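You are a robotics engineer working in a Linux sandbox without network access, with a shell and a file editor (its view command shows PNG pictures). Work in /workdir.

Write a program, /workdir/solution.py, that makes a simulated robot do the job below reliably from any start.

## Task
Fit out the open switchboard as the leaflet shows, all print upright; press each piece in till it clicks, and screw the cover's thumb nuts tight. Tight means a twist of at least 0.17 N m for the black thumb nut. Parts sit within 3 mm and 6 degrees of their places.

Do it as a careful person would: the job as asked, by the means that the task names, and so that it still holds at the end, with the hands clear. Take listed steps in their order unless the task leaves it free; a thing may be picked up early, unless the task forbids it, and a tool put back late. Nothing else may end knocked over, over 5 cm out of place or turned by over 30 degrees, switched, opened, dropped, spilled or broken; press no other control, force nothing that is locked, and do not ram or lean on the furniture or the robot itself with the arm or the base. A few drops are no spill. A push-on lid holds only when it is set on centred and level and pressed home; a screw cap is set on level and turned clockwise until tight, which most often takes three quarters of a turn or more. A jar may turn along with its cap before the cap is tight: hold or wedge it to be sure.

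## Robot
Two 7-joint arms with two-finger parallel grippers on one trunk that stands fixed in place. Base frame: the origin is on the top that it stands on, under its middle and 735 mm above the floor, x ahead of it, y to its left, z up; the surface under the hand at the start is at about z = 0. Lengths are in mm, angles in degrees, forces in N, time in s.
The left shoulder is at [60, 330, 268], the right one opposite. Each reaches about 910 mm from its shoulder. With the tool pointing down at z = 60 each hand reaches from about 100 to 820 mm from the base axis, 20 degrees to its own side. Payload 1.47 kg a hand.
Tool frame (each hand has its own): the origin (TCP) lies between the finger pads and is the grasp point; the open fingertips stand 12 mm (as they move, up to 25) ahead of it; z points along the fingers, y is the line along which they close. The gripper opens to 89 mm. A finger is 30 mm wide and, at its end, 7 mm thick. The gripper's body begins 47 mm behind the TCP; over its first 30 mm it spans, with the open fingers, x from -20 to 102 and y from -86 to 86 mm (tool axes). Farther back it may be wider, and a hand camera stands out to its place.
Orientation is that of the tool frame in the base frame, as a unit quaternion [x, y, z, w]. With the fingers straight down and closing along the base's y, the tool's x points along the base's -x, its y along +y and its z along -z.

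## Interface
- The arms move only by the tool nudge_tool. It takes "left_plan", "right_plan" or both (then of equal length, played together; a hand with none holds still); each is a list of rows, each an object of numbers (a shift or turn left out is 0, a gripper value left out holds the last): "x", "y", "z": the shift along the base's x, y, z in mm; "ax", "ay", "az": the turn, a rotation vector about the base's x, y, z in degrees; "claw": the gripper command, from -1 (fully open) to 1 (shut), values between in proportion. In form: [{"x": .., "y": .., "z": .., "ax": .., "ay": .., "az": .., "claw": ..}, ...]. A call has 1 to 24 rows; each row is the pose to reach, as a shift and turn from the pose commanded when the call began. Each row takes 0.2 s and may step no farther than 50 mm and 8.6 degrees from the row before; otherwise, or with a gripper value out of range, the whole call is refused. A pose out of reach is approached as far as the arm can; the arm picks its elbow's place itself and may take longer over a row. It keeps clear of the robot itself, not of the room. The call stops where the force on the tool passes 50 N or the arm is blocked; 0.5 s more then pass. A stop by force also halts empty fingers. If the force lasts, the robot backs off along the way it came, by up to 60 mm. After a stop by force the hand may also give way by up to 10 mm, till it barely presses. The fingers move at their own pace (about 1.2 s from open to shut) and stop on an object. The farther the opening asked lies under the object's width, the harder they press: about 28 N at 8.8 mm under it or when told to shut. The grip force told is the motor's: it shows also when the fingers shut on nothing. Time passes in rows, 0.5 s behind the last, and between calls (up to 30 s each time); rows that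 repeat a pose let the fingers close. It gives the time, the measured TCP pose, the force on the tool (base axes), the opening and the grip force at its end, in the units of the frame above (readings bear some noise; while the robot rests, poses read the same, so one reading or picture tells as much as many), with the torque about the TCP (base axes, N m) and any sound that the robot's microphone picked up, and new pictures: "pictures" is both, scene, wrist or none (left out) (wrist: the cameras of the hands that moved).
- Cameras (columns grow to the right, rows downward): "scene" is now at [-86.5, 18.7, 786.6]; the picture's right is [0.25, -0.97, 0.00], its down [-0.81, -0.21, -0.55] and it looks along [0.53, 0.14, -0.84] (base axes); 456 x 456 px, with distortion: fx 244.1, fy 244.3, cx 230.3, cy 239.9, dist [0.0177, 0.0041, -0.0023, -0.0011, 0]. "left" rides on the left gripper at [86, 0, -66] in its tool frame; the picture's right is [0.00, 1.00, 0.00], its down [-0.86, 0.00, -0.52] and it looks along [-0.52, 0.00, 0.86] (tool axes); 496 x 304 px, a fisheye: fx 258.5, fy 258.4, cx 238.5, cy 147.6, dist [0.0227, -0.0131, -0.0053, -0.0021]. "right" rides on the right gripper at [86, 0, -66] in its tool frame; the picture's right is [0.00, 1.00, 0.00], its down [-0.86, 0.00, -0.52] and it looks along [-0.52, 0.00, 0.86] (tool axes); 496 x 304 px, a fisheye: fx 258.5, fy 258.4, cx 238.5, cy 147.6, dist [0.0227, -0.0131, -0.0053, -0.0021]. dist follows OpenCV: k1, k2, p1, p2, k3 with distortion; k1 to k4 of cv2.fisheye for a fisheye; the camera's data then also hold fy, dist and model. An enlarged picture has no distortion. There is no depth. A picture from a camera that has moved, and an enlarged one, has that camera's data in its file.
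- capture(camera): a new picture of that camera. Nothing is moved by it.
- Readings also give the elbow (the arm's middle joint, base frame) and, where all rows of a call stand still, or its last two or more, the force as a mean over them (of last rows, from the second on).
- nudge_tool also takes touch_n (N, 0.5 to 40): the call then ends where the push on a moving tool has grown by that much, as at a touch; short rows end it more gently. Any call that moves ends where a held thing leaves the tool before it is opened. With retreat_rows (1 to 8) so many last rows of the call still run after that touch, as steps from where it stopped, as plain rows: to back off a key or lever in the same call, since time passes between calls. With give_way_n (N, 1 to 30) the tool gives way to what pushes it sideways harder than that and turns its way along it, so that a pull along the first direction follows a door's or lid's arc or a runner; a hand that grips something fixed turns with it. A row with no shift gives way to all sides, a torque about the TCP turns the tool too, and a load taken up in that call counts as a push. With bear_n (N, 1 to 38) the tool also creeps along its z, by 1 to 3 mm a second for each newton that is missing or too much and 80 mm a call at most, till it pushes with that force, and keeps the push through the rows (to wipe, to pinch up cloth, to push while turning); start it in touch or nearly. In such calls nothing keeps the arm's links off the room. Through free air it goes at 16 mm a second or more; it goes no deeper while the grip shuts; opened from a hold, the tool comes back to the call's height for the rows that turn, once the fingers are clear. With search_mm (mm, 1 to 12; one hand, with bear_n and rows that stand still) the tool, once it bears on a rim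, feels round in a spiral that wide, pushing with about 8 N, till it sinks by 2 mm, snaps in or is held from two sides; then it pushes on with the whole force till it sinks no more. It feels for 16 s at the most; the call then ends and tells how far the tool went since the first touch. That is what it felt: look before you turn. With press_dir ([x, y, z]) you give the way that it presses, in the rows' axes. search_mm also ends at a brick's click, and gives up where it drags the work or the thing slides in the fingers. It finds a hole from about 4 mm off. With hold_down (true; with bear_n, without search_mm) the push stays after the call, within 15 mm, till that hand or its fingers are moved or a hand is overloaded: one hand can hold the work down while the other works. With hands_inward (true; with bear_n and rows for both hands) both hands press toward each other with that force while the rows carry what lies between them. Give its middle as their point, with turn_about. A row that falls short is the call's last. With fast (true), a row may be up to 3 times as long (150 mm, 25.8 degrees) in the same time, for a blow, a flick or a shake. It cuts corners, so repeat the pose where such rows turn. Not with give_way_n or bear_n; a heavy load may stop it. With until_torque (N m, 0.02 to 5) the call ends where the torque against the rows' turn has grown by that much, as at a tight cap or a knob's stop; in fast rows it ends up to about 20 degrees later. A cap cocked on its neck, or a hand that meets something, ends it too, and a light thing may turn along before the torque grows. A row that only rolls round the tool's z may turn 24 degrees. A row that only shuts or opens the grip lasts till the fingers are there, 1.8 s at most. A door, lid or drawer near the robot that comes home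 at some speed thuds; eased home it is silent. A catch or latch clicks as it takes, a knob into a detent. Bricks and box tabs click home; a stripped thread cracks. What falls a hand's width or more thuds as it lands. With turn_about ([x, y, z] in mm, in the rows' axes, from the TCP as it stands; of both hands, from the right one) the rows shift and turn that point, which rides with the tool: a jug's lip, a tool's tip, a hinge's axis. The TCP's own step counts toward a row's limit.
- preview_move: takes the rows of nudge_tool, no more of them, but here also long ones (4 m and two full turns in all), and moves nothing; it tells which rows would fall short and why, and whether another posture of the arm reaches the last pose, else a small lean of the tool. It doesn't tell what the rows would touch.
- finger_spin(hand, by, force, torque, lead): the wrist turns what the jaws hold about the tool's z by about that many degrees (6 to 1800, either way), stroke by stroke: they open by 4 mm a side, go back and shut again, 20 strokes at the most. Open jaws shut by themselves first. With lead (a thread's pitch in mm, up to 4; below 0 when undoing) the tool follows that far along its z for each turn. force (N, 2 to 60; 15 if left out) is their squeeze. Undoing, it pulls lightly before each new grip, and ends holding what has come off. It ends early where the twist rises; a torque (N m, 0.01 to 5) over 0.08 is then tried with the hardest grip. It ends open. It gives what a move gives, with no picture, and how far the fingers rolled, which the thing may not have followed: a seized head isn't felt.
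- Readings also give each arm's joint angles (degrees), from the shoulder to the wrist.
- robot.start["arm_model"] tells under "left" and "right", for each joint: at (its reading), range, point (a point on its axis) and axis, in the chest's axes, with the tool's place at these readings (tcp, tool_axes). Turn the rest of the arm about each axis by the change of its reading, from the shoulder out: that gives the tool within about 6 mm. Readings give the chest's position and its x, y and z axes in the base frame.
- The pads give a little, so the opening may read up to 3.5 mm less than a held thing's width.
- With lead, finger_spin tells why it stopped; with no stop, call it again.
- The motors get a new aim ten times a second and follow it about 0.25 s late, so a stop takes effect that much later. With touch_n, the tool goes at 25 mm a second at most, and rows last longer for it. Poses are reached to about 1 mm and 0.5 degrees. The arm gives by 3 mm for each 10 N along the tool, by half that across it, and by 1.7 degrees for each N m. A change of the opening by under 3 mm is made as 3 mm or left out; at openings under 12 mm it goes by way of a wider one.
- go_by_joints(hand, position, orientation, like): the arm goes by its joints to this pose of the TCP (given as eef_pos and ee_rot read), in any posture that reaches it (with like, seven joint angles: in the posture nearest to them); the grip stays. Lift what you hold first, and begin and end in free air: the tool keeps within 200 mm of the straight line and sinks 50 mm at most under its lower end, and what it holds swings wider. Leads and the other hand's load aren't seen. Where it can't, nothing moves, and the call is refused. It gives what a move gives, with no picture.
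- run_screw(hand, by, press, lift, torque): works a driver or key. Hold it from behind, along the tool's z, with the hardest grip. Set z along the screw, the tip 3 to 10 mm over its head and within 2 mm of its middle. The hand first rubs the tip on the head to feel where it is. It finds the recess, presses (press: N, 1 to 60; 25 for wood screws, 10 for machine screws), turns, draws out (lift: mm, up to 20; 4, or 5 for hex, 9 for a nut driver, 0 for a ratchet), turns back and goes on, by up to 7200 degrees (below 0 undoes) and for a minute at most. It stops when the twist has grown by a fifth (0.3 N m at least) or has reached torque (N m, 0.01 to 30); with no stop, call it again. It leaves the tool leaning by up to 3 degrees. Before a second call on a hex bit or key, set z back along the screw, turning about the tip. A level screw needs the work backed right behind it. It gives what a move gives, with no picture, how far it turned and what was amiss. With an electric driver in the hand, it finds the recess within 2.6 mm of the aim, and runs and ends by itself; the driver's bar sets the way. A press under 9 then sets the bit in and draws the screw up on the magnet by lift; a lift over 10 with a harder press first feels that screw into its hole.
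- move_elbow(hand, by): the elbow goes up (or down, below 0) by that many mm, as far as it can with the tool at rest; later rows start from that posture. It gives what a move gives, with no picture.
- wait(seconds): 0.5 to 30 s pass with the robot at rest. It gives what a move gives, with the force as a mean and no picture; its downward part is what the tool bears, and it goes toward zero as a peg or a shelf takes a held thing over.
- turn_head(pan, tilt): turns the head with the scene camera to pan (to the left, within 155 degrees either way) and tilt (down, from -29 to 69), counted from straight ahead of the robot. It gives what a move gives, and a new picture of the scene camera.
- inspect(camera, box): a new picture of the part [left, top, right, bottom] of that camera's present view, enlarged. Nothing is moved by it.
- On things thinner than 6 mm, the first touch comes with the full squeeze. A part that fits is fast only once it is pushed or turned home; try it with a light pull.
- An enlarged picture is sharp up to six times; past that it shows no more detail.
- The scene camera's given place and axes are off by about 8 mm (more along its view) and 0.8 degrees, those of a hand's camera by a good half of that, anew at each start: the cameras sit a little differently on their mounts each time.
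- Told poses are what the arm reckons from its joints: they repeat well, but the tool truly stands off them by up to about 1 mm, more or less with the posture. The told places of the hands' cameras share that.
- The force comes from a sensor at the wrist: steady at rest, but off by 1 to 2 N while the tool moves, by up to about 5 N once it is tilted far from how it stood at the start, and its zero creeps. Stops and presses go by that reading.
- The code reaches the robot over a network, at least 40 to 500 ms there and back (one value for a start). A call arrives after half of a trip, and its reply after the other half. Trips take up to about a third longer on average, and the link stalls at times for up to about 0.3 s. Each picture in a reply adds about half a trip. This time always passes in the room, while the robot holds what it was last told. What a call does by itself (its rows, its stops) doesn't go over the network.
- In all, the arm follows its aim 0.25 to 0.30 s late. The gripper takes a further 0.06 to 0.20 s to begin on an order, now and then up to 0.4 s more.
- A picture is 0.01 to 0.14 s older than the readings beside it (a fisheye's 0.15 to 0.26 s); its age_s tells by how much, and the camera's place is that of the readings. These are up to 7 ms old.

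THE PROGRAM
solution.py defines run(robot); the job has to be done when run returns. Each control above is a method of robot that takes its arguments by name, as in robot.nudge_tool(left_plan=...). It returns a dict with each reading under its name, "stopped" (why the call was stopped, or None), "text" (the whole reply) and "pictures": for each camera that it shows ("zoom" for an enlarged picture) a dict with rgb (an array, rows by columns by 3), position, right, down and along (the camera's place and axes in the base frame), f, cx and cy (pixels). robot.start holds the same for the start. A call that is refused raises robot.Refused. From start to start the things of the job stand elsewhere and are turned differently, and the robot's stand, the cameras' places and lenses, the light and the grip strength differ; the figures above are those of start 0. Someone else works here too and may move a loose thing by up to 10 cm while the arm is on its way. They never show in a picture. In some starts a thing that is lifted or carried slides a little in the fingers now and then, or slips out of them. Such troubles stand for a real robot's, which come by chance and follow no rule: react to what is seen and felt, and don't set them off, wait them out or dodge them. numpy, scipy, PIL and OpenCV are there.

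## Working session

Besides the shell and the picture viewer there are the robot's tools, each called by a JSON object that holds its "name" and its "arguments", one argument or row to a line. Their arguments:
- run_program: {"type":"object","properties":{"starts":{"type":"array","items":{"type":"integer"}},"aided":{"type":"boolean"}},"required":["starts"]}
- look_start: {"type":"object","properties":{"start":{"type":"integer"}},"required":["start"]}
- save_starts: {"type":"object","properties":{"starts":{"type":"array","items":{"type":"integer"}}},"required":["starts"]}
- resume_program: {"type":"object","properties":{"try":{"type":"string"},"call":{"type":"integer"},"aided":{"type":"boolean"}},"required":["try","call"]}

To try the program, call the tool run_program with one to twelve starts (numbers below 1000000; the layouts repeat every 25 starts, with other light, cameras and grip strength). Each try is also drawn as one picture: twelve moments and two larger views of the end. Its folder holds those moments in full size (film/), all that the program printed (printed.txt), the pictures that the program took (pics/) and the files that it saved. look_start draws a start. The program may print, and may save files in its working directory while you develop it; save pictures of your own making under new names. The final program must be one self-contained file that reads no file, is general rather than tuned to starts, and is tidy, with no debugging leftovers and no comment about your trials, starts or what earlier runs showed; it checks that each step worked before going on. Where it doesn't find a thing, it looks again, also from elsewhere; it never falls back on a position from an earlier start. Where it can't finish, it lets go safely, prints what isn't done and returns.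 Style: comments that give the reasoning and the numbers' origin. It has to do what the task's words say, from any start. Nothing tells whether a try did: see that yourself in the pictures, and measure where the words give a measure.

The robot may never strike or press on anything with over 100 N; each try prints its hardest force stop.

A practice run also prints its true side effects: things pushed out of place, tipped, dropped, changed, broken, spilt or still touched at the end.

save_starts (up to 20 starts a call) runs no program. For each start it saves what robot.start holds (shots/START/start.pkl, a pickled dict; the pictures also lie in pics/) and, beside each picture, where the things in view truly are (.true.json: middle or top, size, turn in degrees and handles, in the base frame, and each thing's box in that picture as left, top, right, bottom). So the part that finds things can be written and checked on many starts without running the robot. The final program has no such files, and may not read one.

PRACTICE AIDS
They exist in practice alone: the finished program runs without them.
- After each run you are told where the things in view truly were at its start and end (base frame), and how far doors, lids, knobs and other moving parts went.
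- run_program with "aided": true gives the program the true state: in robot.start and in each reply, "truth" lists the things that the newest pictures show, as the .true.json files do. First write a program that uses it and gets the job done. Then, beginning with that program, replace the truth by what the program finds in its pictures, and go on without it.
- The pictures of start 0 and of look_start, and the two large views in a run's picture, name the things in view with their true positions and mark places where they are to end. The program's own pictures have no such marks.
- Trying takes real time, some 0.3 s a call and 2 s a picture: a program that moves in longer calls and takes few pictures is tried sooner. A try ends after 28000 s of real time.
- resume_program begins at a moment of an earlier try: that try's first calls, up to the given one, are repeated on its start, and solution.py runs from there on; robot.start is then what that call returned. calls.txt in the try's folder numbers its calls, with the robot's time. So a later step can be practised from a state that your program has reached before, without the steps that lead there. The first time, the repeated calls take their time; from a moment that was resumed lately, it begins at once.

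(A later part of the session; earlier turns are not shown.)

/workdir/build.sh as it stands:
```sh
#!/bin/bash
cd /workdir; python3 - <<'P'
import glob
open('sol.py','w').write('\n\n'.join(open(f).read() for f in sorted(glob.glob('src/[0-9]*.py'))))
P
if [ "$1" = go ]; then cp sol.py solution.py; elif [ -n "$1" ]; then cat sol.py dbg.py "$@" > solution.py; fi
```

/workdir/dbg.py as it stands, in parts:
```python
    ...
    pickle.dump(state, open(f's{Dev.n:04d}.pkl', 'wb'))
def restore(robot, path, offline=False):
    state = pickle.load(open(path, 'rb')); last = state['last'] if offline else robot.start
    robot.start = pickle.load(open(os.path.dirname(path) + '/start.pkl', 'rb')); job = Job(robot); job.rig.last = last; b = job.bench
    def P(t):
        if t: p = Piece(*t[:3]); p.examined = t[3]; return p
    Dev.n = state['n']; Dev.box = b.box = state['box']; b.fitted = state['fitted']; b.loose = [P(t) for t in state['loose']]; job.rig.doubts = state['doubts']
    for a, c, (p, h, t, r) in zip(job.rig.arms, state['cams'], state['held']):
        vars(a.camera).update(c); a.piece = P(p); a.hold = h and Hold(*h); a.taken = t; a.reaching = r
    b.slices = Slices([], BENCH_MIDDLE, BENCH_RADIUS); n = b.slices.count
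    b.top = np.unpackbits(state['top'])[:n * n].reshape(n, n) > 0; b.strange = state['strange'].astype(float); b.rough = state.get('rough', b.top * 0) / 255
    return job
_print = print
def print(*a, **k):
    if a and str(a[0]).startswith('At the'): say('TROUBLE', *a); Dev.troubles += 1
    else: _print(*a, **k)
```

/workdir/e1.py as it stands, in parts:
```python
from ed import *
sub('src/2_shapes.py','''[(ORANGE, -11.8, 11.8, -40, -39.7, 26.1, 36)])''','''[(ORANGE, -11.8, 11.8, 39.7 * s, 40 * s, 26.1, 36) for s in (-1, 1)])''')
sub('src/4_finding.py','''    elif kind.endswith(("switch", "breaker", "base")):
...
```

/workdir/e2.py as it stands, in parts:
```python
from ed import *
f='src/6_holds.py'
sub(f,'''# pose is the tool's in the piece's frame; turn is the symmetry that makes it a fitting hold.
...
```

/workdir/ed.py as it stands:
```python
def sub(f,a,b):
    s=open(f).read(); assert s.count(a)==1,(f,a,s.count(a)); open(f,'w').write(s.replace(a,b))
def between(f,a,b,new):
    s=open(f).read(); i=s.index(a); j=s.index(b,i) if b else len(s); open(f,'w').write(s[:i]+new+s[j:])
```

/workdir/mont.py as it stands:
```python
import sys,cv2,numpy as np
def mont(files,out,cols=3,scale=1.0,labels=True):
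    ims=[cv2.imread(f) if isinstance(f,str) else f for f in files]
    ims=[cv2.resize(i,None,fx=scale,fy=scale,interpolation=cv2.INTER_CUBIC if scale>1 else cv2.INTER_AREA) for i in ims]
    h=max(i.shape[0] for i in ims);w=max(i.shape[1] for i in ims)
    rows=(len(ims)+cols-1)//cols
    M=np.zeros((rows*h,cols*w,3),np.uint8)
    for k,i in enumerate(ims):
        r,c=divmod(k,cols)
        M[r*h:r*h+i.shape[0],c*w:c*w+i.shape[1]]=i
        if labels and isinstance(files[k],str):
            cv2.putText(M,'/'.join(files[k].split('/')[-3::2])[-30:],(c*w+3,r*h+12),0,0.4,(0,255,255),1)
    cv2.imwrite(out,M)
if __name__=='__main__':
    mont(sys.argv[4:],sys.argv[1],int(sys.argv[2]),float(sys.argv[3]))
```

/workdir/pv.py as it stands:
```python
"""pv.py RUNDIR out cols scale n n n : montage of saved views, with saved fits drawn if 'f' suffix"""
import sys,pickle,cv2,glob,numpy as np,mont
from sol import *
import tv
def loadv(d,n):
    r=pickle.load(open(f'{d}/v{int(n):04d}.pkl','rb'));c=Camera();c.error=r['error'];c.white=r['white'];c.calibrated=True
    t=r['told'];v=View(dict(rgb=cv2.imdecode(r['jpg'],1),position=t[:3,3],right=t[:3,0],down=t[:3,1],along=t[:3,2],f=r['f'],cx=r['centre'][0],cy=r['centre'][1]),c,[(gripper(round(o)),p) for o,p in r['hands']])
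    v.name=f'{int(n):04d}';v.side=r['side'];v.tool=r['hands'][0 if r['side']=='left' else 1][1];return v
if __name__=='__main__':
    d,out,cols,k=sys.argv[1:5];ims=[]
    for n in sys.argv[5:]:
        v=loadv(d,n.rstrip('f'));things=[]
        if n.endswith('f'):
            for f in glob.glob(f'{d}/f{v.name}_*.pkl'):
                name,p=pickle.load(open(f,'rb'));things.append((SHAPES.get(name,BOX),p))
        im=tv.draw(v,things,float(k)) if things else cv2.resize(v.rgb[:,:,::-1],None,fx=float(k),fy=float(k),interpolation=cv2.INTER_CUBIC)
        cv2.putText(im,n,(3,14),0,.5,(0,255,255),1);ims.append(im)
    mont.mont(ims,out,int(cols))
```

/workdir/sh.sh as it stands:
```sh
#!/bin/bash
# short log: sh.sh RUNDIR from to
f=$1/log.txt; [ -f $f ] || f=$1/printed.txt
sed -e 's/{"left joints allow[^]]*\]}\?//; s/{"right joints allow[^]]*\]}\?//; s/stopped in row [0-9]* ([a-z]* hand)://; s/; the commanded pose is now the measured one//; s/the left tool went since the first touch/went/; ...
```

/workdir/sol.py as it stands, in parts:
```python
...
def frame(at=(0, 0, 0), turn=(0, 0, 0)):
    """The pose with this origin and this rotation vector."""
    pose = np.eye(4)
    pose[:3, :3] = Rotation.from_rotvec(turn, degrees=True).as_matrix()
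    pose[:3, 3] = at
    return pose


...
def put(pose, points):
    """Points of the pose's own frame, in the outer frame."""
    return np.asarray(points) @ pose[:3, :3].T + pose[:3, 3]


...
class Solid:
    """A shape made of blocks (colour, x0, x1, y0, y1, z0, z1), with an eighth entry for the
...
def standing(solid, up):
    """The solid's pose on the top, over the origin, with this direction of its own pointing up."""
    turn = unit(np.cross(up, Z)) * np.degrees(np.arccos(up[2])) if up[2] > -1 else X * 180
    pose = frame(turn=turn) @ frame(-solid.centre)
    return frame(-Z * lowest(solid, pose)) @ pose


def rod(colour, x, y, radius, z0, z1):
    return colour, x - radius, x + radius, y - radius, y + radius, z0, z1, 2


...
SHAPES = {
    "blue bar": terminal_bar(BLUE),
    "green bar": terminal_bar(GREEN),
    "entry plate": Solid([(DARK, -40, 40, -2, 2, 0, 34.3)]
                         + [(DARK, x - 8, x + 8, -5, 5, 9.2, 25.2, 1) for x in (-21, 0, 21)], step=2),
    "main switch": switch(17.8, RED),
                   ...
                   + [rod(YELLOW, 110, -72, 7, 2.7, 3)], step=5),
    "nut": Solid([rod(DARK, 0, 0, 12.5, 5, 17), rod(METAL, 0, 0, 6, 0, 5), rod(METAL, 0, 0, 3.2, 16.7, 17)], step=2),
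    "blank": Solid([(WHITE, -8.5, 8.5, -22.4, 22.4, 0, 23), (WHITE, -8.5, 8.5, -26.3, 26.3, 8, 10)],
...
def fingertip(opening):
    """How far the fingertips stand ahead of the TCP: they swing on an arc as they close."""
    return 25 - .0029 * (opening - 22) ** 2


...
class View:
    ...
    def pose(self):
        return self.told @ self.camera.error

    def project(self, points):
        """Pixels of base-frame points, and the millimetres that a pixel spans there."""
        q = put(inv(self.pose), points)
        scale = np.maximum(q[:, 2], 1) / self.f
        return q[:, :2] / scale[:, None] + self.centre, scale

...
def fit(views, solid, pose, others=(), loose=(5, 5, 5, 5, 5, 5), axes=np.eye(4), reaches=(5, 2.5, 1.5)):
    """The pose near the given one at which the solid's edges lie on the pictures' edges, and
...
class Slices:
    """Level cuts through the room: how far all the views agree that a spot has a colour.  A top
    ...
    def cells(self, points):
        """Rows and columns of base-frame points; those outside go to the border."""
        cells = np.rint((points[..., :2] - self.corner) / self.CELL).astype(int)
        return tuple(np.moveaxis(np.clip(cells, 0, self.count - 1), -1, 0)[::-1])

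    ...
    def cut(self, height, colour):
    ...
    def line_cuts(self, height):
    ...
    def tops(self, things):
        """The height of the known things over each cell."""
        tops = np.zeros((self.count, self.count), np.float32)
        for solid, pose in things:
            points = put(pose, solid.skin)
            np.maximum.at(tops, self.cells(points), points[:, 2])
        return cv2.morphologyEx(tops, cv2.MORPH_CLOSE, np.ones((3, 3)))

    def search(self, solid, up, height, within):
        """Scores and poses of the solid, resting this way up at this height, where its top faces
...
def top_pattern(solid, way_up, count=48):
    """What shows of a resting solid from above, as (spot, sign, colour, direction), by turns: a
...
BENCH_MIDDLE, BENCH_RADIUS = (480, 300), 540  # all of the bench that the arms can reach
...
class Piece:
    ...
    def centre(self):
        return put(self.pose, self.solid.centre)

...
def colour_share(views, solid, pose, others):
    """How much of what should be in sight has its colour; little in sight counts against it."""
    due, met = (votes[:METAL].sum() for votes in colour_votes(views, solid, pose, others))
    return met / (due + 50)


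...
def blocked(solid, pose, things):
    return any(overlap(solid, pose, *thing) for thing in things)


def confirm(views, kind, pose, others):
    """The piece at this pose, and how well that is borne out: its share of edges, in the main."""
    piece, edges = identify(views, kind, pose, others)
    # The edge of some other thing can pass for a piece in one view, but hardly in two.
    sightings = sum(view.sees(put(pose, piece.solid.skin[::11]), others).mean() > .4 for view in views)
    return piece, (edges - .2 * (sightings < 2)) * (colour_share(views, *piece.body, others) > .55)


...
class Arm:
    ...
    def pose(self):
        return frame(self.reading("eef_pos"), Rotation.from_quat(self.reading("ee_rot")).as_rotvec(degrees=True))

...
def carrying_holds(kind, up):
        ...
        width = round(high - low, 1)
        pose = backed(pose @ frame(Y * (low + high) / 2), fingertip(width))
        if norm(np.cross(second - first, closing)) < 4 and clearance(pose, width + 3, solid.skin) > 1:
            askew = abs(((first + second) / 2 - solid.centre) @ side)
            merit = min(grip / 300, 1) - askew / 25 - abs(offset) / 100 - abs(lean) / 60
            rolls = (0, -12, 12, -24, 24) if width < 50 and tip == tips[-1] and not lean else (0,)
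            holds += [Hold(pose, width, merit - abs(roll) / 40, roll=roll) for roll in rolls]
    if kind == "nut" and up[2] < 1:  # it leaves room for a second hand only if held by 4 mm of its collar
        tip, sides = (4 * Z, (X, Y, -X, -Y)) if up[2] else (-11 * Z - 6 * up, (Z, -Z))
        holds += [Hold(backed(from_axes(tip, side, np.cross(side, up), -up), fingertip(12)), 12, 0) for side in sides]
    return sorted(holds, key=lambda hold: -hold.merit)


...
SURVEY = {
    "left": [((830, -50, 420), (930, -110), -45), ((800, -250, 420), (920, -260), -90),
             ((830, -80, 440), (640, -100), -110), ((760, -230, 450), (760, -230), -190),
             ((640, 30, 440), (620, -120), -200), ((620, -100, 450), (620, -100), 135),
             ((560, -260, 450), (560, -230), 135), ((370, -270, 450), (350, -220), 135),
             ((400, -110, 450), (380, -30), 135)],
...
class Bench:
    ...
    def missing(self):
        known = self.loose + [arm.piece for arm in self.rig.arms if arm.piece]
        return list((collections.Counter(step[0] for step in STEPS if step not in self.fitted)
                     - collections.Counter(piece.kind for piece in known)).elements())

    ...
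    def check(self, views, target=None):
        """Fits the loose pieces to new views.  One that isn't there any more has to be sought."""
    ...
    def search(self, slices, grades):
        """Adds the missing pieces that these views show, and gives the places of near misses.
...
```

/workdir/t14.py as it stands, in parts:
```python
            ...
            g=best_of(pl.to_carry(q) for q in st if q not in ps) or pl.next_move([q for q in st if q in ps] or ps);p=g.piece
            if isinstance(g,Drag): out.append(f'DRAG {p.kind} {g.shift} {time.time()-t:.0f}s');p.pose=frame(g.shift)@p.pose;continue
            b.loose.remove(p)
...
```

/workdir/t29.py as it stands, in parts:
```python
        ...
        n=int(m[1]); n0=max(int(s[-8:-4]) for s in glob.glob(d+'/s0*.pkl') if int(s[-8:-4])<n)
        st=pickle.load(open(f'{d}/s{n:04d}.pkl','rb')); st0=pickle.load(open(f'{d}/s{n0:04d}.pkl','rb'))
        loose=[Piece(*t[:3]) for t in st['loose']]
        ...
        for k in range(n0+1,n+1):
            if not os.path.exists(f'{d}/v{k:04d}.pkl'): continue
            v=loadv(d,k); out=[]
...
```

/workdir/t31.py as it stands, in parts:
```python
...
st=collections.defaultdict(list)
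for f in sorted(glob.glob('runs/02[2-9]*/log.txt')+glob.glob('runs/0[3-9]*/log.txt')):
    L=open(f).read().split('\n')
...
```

View /workdir/v/a.png

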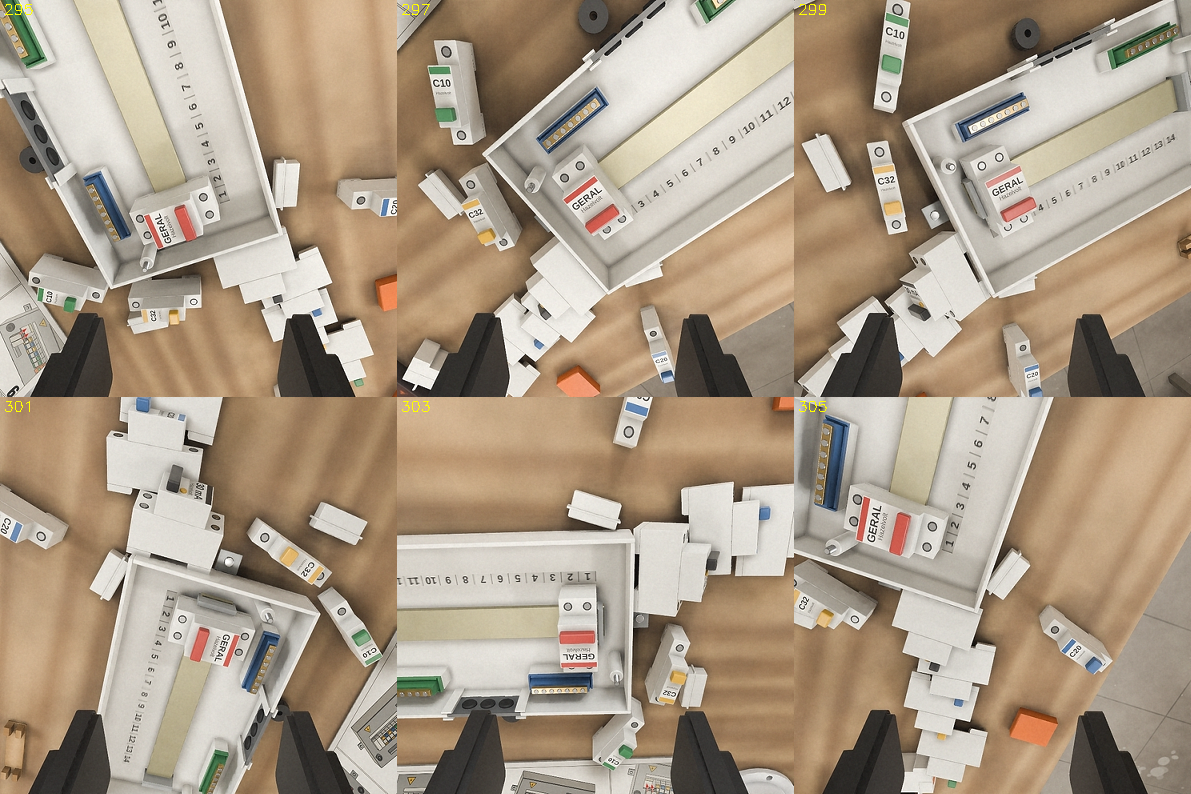

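```bash
cd /workdir && ./sh.sh runs/028_start16 568 650 330 | grep -v "go_by" | cut -c1-260; python3 pv.py runs/028_start16 v/a.png 3 0.8 581 584 596 610 615 645; ls runs/028_start16/v0[56]* | tr '\n' ' ' | sed 's/runs.028_start16.//g'
```

```text
[568] DROP nut [366.7 158.9 126.8] in box frame [-249.5 -47.9 126.8]
[569] t1352 r {'open': 39.0} [367.5 161.3 145.9] [-247.3 -46.8 145.9] F [-0.2, 0.2, 0.6] o 38.8 g 0.1 
[569] TROUBLE At the nut: the nut has left the fingers.
[570] t1354 r [369.7 166.2 214.8] [-242.3 -44.9 214.8] F [-0.2, -0.1, 1.0] o 38.8 g 0.1 
[570] LOOKAROUND [366.4 159.1 126.7]
[581] FALLEN nut 0.62 (array([154.7, 127.4, 11.3]), array([ 7.9, -1. , 6.1])) 6s
[581] search 6s missing [] blank [301. -72. 9.] [1 0 0] 0.05; blank [850. 475. 9.] [1 0 0] 0.09; nut [155. 127. 11.] [1 0 0] 1.00
[581] PICK nut left [154.7 127.4 11.3] score 1.05 merit 0.05 w 25.0 o 39.0 z [-6.1 -0.2 -7.9]
[583] t1391 l {'open': 39.0} [237.2 131.5 129.2] [-360.6 24.2 129.2] F [-0.6, 0.4, -0.3] o 38.8 g 0.0 
[585] t1397 l T8 [162. 128.2 34.7] [-416.1 75. 34.7] F [-0.7, 0.4, -0.5] o 38.8 g 0.1 
[585] miss [-1. 0.5 0. ] [0. 0. 0.1]
[586] t1398 l {'open': 0.0} [161.9 128.3 34.6] [-416.1 75.1 34.6] F [-0.6, 0.3, -0.2] o 23.6 g 27.9 
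[587] t1400 l [162.6 128.3 135.6] [-415.7 74.6 135.6] F [-0.7, 0.5, -0.5] o 23.6 g 28.8 
[587] PUTDOWN
[588] sight nut 0.53 col 0.73 tool on piece [-1.4 0.4 -0.3] [-0. 0.1 0.2]
[590] t1414 l T4 [386. -12.5 35.7] [-357. -182.9 35.7] F [-0.5, -0.6, 1.0] o 23.6 g 28.0 TOUCH 
[590] miss [ 0.4 -0.1 3.1] [ 0.2 -0.2 -0.2]
[591] t1415 l {'open': 34.0} [386. -12.5 35.6] [-357. -182.9 35.6] F [-0.3, -0.9, 0.2] o 34.4 g 0.0 
[592] t1416 l [384.8 -12.2 133.2] [-357.6 -181.8 133.2] F [-0.4, -0.7, -0.5] o 34.4 g 0.1 
[592] PICK nut right [396.4 -12.1 12.5] score 1.00 merit 0.00 w 12 o 26 z [ -0. 0. -10.]
[595] t1429 r {'open': 26.0} [415.8 -12.6 134.5] [-336. -204. 134.5] F [0.0, 0.2, 0.8] o 25.6 g 0.1 
[596] check nut 0.80 col 0.82 [-2.9 2.4 -0. ] [-0. -0. -0.1]
[597] t1435 r T8 [412.6 -9.9 31. ] [-336.3 -199.8 31. ] F [0.0, 0.1, 0.8] o 25.6 g 0.0 
[597] miss [-0.3 -0.2 -0.2] [-0.2 0.3 -0. ]
[598] t1436 r {'open': 0.0} [412.6 -10. 30.9] [-336.4 -199.9 30.9] F [0.0, 0.2, 0.9] o 14.8 g 28.2 
[598] TROUBLE At the nut: the fingers stopped at 14.8 mm on the nut.
[599] t1438 r {'open': 23.8} [412.5 -10. 30.9] [-336.5 -199.8 30.9] F [-0.1, 0.3, 0.8] o 24.0 g 0.0 
[600] t1439 r [413.5 -9.4 133.5] [-335.3 -200.1 133.5] F [0.2, 0.2, 0.2] o 24.0 g 0.1 
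[600] LOOKAROUND [412.9 -9.7 31.2]
[611] search 0s missing [] blank [302. -72. 9.] [1 0 0] 0.05; blank [850. 475. 9.] [1 0 0] 0.09; nut [394. -9. 12.] [1 0 0] 1.00
[611] PICK nut right [393.7 -8.6 12.5] score 1.00 merit 0.00 w 12 o 26 z [ 0. 0. -10.]
[614] t1476 r {'open': 26.0} [412.9 -8.5 134. ] [-335.1 -199. 134. ] F [-0.1, 0.2, 0.7] o 26.8 g 0.1 
[615] check nut 0.59 col 0.74 [ 0.7 -0.7 -0. ] [-0. 0. -0.5]
[616] t1482 r T8 [414. -9.6 31. ] [-335.1 -200.6 31. ] F [-0.1, 0.2, 0.8] o 26.8 g 0.0 
[616] miss [ 0.1 -0.2 -0.2] [-0.1 0.1 -0. ]
[617] t1484 r {'open': 0.0} [414. -9.7 30.9] [-335.2 -200.7 30.9] F [-0.2, 0.1, 0.8] o 14.8 g 27.5 
[617] TROUBLE At the nut: the fingers stopped at 14.8 mm on the nut.
[618] t1485 r {'open': 23.8} [414. -9.7 30.9] [-335.2 -200.7 30.9] F [-0.1, 0.2, 0.8] o 24.0 g 0.1 
[619] t1486 r [414.1 -9.6 134.7] [-335.1 -200.7 134.7] F [0.2, 0.4, 0.7] o 24.0 g 0.1 
[619] LOOKAROUND [413.9 -9.4 31.2]
[630] check nut 0.58 col 0.82 [-0.7 0.8 -0. ] [ 0. -0. 0.6]
[630] search 0s missing [] blank [302. -72. 9.] [1 0 0] 0.05; blank [850. 475. 9.] [1 0 0] 0.09; nut [394. -8. 12.] [1 0 0] 1.00
[630] PICK nut left [393.7 -8.5 12.5] score 1.48 merit 0.48 w 17.0 o 31.0 z [ 0. 0. -10.]
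[632] t1526 l {'open': 31.0} [393.7 -8.7 133.8] [-348.9 -185.6 133.8] F [-0.3, -0.8, 0.1] o 31.2 g 0.0 
[634] t1531 l T8 [393.8 -8.4 27.4] [-348.6 -185.5 27.4] F [-0.4, -0.6, 0.0] o 31.2 g 0.0 
[634] miss [-0.4 -0. 0.5] [-0.1 0.1 -0. ]
[635] t1533 l {'open': 0.0} [393.8 -8.3 27.4] [-348.5 -185.4 27.4] F [-0.2, -0.7, 0.2] o 16.8 g 28.3 
[636] t1535 l [394.5 -7.8 127.6] [-347.7 -185.5 127.6] F [-0.5, -0.5, -0.4] o 16.8 g 27.7 
[636] PUTDOWN
[637] sight nut 0.86 col 0.84 tool on piece [ 0.4 1. -0.8] [0.4 0. 0.6]
[639] t1547 l T4 [275.2 119.3 27.5] [-342.3 -11.3 27.5] F [-0.2, -0.8, 0.5] o 16.8 g 27.8 TOUCH 
[639] miss [ 0.3 -0.3 2.3] [-0.1 -0.2 -0.3]
[640] t1549 l {'open': 26.0} [275.1 119.4 27.4] [-342.3 -11.2 27.4] F [-0.2, -0.8, -0.2] o 26.4 g 0.1 
[641] t1550 l [274.6 119.4 133.8] [-342.7 -10.8 133.8] F [-0.2, -0.8, 0.0] o 26.4 g 0.0 
[641] PICK nut right [276.3 119.7 12.5] score 1.00 merit 0.00 w 12 o 26 z [ -0. 0. -10.]
[644] t1564 r {'open': 26.0} [295.8 120. 133.6] [-327.2 -25.4 133.6] F [0.1, 0.3, 0.7] o 26.8 g 0.0 
[646] t1570 r T8 [294.9 118.4 31.5] [-329. -25.9 31.5] F [0.0, 0.2, 0.7] o 26.8 g 0.1 
[646] miss [-0.2 -0.5 0.3] [-0.3 -0.1 -0.1]
[647] t1571 r {'open': 0.0} [295. 118.4 31.8] [-328.9 -25.9 31.8] F [0.0, 0.0, 1.0] o 14.8 g 28.1 
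[647] TROUBLE At the nut: the fingers stopped at 14.8 mm on the nut.
[648] t1572 r {'open': 23.8} [295. 118.4 31.7] [-328.9 -25.9 31.7] F [-0.1, 0.2, 0.8] o 24.0 g 0.0 
[649] t1574 r [294.2 118.4 133.7] [-329.5 -25.4 133.7] F [-0.2, 0.0, 0.5] o 24.0 g 0.0 
[649] LOOKAROUND [295.1 118.9 31.2]
v0507.pkl v0511.pkl v0514.pkl v0516.pkl v0523.pkl v0526.pkl v0531.pkl v0533.pkl v0545.pkl v0551.pkl v0553.pkl v0555.pkl v0557.pkl v0559.pkl v0563.pkl v0567.pkl v0573.pkl v0575.pkl v0577.pkl v0579.pkl v0581.pkl v0584.pkl v0588.pkl v0596.pkl v0603.pkl v0605.pkl v0607.pkl v0609.pkl v0611.pkl v0615.pkl v0622.pkl v0624.pkl v0626.pkl v0628.pkl v0630.pkl v0633.pkl v0637.pkl v0645.pkl v0652.pkl v0654.pkl v0656.pkl v0658.pkl v0660.pkl v0664.pkl v0671.pkl v0673.pkl v0675.pkl v0677.pkl v0679.pkl v0682.pkl v0686.pkl v0694.pkl Traceback (most recent call last):
  File "/workdir/pv.py", line 12, in <module>
    v=loadv(d,n.rstrip('f'));things=[]
  File "/workdir/pv.py", line 6, in loadv
    r=pickle.load(open(f'{d}/v{int(n):04d}.pkl','rb'));c=Camera();c.error=r['error'];c.white=r['white'];c.calibrated=True
                  ~~~~^^^^^^^^^^^^^^^^^^^^^^^^^^^^^^^
FileNotFoundError: [Errno 2] No such file or directory: 'runs/028_start16/v0610.pkl'
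```

```bash
cd /workdir && python3 - <<'E'
from pv import *
ims=[]
for n,c in ((581,(154.7,127.4,11)),(579,(154.7,127.4,11)),(596,(394,-9,12)),(603,(394,-9,12)),(605,(394,-9,12)),(607,(394,-9,12)),(633,(394,-9,12)),(645,(276,119,12))):
    v=loadv('runs/028_start16',n); p,s=v.project([c]); r=int(25/s[0]); x,y=p[0].astype(int)
    ims.append(cv2.resize(cv2.getRectSubPix(v.rgb,(2*r,2*r),(int(x),int(y)))[:,:,::-1],(300,300),interpolation=cv2.INTER_CUBIC))
mont.mont(ims,'v/a.png',4)
E
```

```text
(no output)
```

View /workdir/v/a.png

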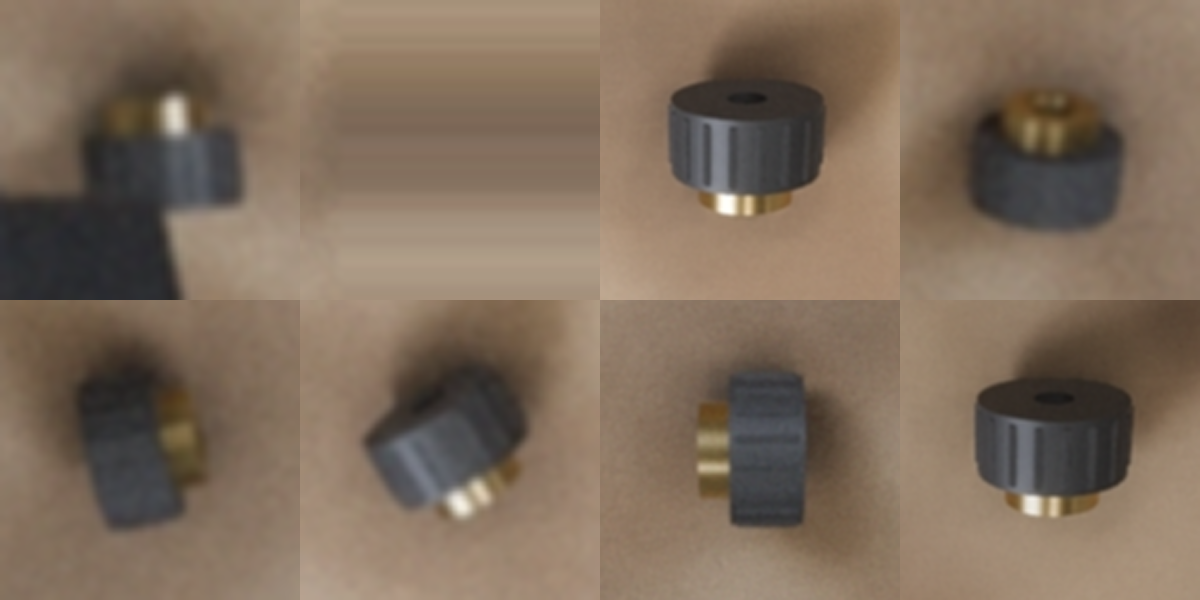

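```bash
cd /workdir && ./sh.sh runs/028_start17 732 760 200 | grep -E "FALLEN|LOOK|search|check"; ls runs/028_start17/v07[345]* | tr '\n' ' ' | sed 's/runs.028_start17.//g'; python3 pv.py runs/028_start17 v/a.png 3 0.8 736 738 740 742 744 757
```

```text
[734] LOOKAROUND [595. 464.5 119. ]
[744] FALLEN nut 0.56 (array([379.8, 305.6, 76.2]), array([-7.9, 0.1, 6.1])) 11s
[744] search 11s missing [] blank [606. 199. 9.] [1 0 0] 0.08; blank [155. 238. 8.] [-1 0 0] 0.09; nut [380. 306. 76.] [-1 0 0] 1.00
[747] check nut 0.07 col 0.39 [-2.5 1.9 -0. ] [ 0. -0. -2.3]
[747] LOOKAROUND [379.8 305.6 76.2]
[757] check blank 0.65 col 0.88 [ 3.2 -1.4 -1. ] [ 4.4 -6.3 2. ]
[757] FALLEN nut 0.39 (array([572.2, 440.3, 67.6]), array([-8.9, -0.5, 4.6])) 12s
[757] search 12s missing ['nut'] blank [609. 198. 8.] [1 0 0] 0.08; blank [155. 238. 8.] [-1 0 0] 0.09
v0736.pkl v0738.pkl v0740.pkl v0742.pkl v0744.pkl v0747.pkl v0749.pkl v0751.pkl v0753.pkl v0755.pkl v0757.pkl v0759.pkl 
```

View /workdir/v/a.png

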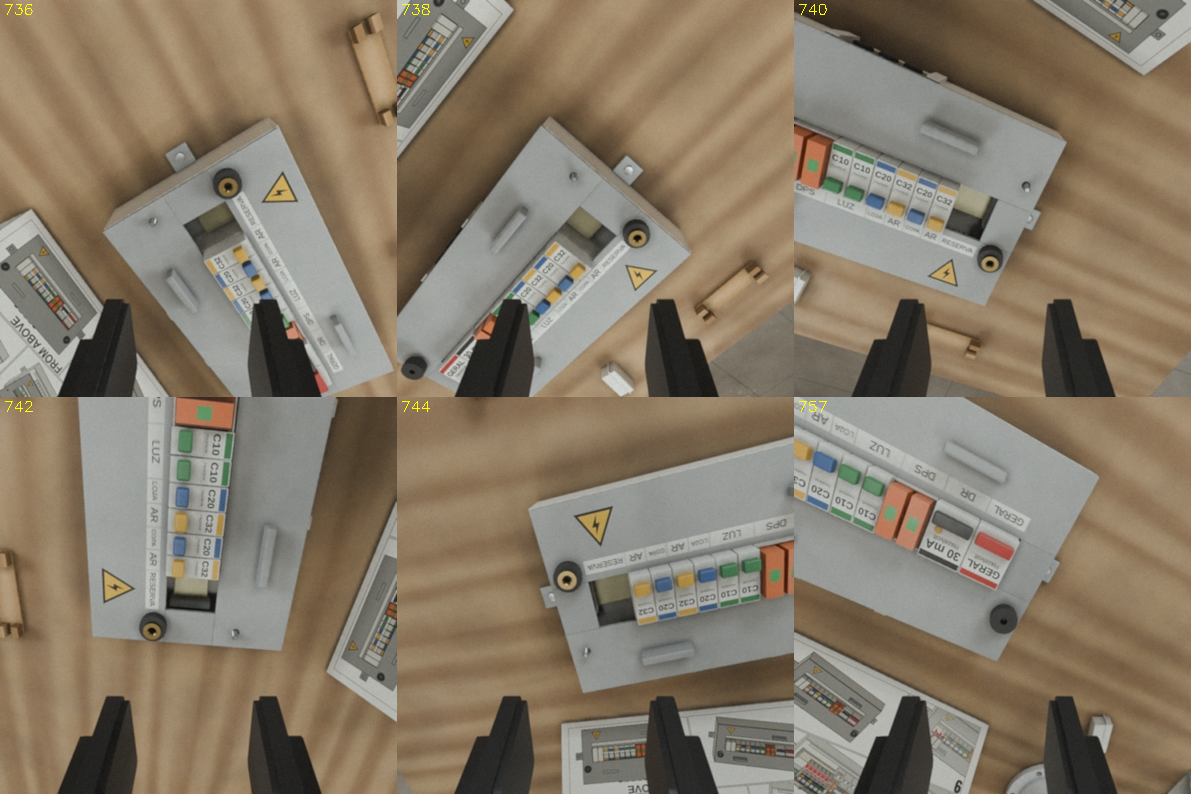

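```bash
cd /workdir && python3 - <<'E'
from ed import *
sub('src/2_shapes.py','''Solid([rod(DARK, 0, 0, 12.5, 5, 17), rod(METAL, 0, 0, 6, 0, 5), rod(METAL, 0, 0, 3.2, 16.7, 17)], step=2),''',
'''Solid([rod(DARK, 0, 0, 12.5, 5, 17), rod(METAL, 0, 0, 3.2, 16.7, 17),
                  rod(METAL, 0, 0, 7.5, 0, 5), rod(DARK, 0, 0, 3, 0, .3)], step=2),''')
sub('src/6_holds.py','(-11 * Z - 6 * up, (Z, -Z))','(-11 * Z - 6 * up, (Z, -Z))')
sub('src/6_holds.py','fingertip(12)), 12, 0)','fingertip(15)), 15, 0)')
E
./build.sh; cat > rp.py <<'E'
"""offline replay of a look-around or survey: job,views,slices = replay(run, n)  (n = call number of its LOOKAROUND/SURVEY line)"""
import glob,re,pickle,time,sys,numpy as np
import sol
from sol import *
from pv import loadv
src=open('dbg.py').read(); ns=vars(sol); 
class Dev: n=0; box=None
import os
exec(src[src.index('def restore'):src.index('_print = print')],globals())
class R: pass
np.set_printoptions(precision=1,suppress=True,linewidth=200)
def events(d):
    L=open(d+'/log.txt').read().split('\n'); out=[]
    for i,l in enumerate(L):
        m=re.match(r'\[(\d+)\] (LOOKAROUND|SURVEY)(?: \[(.*)\])?',l)
        if m and int(m[1])>0:
            e=next((k for k in L[i+1:] if re.match(r'\[\d+\] (search|TROUBLE)',k)),None)
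            if e and 'search' in e: out.append((int(m[1]),int(e[1:e.index(']')]),None if m[2]=='SURVEY' else np.array(m[3].split(),float)))
    return out
def replay(d,n):
    a,b,place=next(e for e in events(d) if e[0]==n)
    job=restore(R(),f'{d}/s{n:04d}.pkl',True)
    V=[loadv(d,k) for k in range(a+1,b+1) if os.path.exists(f'{d}/v{k:04d}.pkl')]
    S=Slices(V,BENCH_MIDDLE,BENCH_RADIUS) if place is None else Slices(V,place,260)
    return job,V,S
E
cat > t32.py <<'E'
from rp import *
d=sys.argv[1]
for n in map(int,sys.argv[2:]):
    job,V,S=replay(d,n); b=job.bench; b.check(V); before=list(b.loose); t=time.time(); print(n,'missing',b.missing())
    h=b.search(S,(.65,.55))
    print('  ',f'{time.time()-t:.0f}s',[(p.kind,p.centre.round(),p.pose[2,:3].round(1),round(float(p.lead),2)) for p in b.loose if p not in before],'hunch',h,flush=True)
E
python3 t32.py runs/028_start17 734; python3 t32.py runs/028_start16 570
```

```text
Traceback (most recent call last):
  File "/workdir/t32.py", line 4, in <module>
    job,V,S=replay(d,n); b=job.bench; b.check(V); before=list(b.loose); t=time.time(); print(n,'missing',b.missing())
            ~~~~~~^^^^^
  File "/workdir/rp.py", line 22, in replay
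    job=restore(R(),f'{d}/s{n:04d}.pkl',True)
  File "<string>", line 2, in restore
FileNotFoundError: [Errno 2] No such file or directory: 'runs/028_start17/s0734.pkl'
Traceback (most recent call last):
  File "/workdir/t32.py", line 4, in <module>
    job,V,S=replay(d,n); b=job.bench; b.check(V); before=list(b.loose); t=time.time(); print(n,'missing',b.missing())
            ~~~~~~^^^^^
  File "/workdir/rp.py", line 22, in replay
    job=restore(R(),f'{d}/s{n:04d}.pkl',True)
  File "<string>", line 2, in restore
FileNotFoundError: [Errno 2] No such file or directory: 'runs/028_start16/s0570.pkl'
```

```bash
cd /workdir && python3 - <<'E'
from ed import *
sub('rp.py',"job=restore(R(),f'{d}/s{n:04d}.pkl',True)","job=restore(R(),next(f for k in range(n,0,-1) if os.path.exists(f:=f'{d}/s{k:04d}.pkl')),True)")
E
python3 t32.py runs/028_start17 734; python3 t32.py runs/028_start16 570
```

```text
734 missing ['nut']
   12s [] hunch [array([383.7, 310.7,  81.3])]
570 missing ['nut']
   7s [('nut', array([157., 128.,  14.]), array([ 0.8, -0.1,  0.6]), 1.0)] hunch []
```

```bash
cd /workdir && cat > t33.py <<'E'
from rp import *
job,V,S=replay('runs/028_start17',734); b=job.bench; known=b.known; solid=SHAPES['nut']; tops=S.tops(known)
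for h in (48,56,64):
    r=S.search(solid,(0,0,-1.),h,tops>-1); print(h,[(round(float(s),2),put(p,solid.centre)) for s,p in r[:4]])
p=frame((632.5,445,55.1))@standing(solid,-Z)
q,e=fit(V,solid,p,known,(6,6,6,10,10,10),reaches=(7,5,4,2.5,1.5)); print(put(q,solid.centre),q[2,:3],e,colour_share(V,solid,q,known),blocked(solid,q,known),confirm(V,'nut',q,known)[1])
c=S.cells(np.array([632.5,445])); 
for h in (60,63,66,69): print(h,(S.cut(h,DARK)[c[0],c[1]-9:c[1]+9]*10).round())
print(len(top_pattern(solid,(0,0,-1.))),top_pattern(solid,(0,0,-1.))[:6])
E
python3 t33.py
```

```text
48 [(0.8, array([363. , 286.4,  56.5])), (0.75, array([363.1, 286.5,  56.5])), (0.59, array([386.6, 589.2,  56.5])), (0.59, array([353.7, 508.4,  56.5]))]
56 [(0.84, array([371. , 294.6,  64.5])), (0.81, array([369.3, 294.5,  64.5])), (0.61, array([362.3, 504.6,  64.5])), (0.59, array([424.3, 610.9,  64.5]))]
64 [(0.79, array([375. , 300.4,  72.5])), (0.74, array([373.5, 300.4,  72.5])), (0.59, array([426.7, 602.5,  72.5])), (0.57, array([386.6, 527.2,  72.5]))]
[632.9 446.2  64.2] [ 0.  0. -1.] 0.6899682532000795 0.6958947922812373 False 0.6891024421259014
60 [10. 10. 10.  4.  4.  3.  2.  3.  1.  0.  0.  0.  2.  2.  3.  3.  4.  4.]
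63 [ 6.  8. 10.  7.  4.  2.  2.  1.  1.  0.  0.  1.  0.  2.  3.  3.  4.  5.]
66 [ 4.  6. 10. 10.  4.  2.  0.  0.  1.  1.  1.  0.  0.  2.  3.  4.  9.  6.]
69 [ 3.  5.  8. 10.  6.  2.  0.  0.  0.  2.  0.  0.  0.  1.  3.  9.  5.  5.]
144 [(array([ 1.4, -1.4, 16.9]), 1, np.int64(2), None), (array([15.,  0., 12.]), -1, np.int64(2), None), (array([-11.9,  -3.7,  12. ]), 1, None, np.float64(-1.2722973952087173)), (array([ 1.4,  1.4, 16.9]), 1, np.int64(2), None), (array([ -1.9, -14.9,  12. ]), -1, np.int64(2), None), (array([-7.6, -9.9, 12. ]), 1, None, np.float64(2.485897027348257))]
```

```bash
cd /workdir && sed -i 's/rod(METAL, 0, 0, 7.5, 0, 5), rod(DARK, 0, 0, 3, 0, .3)\]/rod(METAL, 0, 0, 7.5, 0, 5), rod(METAL, 0, 0, 3, 0, .3)]/' src/2_shapes.py && ./build.sh && python3 t33.py | head -4; python3 t32.py runs/028_start17 734
```

```text
48 [(0.77, array([361.9, 283.5,  56.5])), (0.75, array([364.1, 284.2,  56.5])), (0.61, array([372. , 535.6,  56.5])), (0.61, array([385.4, 519.2,  56.5]))]
56 [(0.79, array([370.1, 292.2,  64.5])), (0.79, array([370.8, 292. ,  64.5])), (0.61, array([348.2, 514.8,  64.5])), (0.61, array([362.8, 503.8,  64.5]))]
64 [(0.78, array([376.1, 300.2,  72.5])), (0.77, array([374.8, 298. ,  72.5])), (0.62, array([399.4, 511.2,  72.5])), (0.6, array([402.3, 584.9,  72.5]))]
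[632.8 446.2  64.4] [ 0.  0. -1.] 0.7026099988939872 0.7179338614339102 False 0.7030482252037287
734 missing ['nut']
   12s [] hunch [array([383.7, 310.7,  81.3])]
```

```bash
cd /workdir && cat > t33.py <<'E'
from rp import *
job,V,S=replay('runs/028_start17',734); b=job.bench; known=b.known; solid=SHAPES['nut']; tops=S.tops(known)
c=np.array([632.8,446.2]); w=np.zeros_like(tops,bool); r,k=S.cells(c); w[r-8:r+8,k-8:k+8]=1
for h in (52,56,60):
    print(h,[(round(float(s),2),put(p,solid.centre)) for s,p in S.search(solid,(0,0,-1.),h,w)[:4]])
P=top_pattern(solid,(0,0,-1.))
for j,name in enumerate(('in','rim','edge')):
    print(name,np.array([ (S.cut(s[2]+56,col)[S.cells(c+s[:2])] if col is not None else S.line_cuts(s[2]+56)[int(round(way*6/np.pi))%6][S.cells(c+s[:2])]) for s,sg,col,way in P[j::3]]).mean())
ims=[np.dstack([S.cut(h,DARK)[r-15:r+15,k-15:k+15]*255]*3).astype(np.uint8) for h in (57,60,63,66,69,72)]
import mont
for v in V:
    p,s=v.project([np.r_[c,64]]); q=int(25/s[0]); x,y=p[0].astype(int); ims.append(cv2.getRectSubPix(v.rgb,(2*q,2*q),(int(x),int(y)))[:,:,::-1])
mont.mont([cv2.resize(i,(200,200),interpolation=cv2.INTER_NEAREST) for i in ims],'v/a.png',6)
E
python3 t33.py
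```

```text
52 [(0.42, array([631.2, 449. ,  60.5])), (0.4, array([633.7, 450.7,  60.5])), (0.36, array([624. , 463.6,  60.5])), (0.32, array([626.2, 464.2,  60.5]))]
56 [(0.45, array([628.8, 451.2,  64.5])), (0.44, array([627.7, 448.7,  64.5])), (0.31, array([619.3, 461.6,  64.5]))]
60 [(0.47, array([631.7, 446.7,  68.5])), (0.45, array([632.3, 446.9,  68.5])), (0.35, array([620.8, 457.2,  68.5])), (0.32, array([618.3, 460.3,  68.5]))]
in 0.3980964
rim 0.56397873
edge 0.9075816
```

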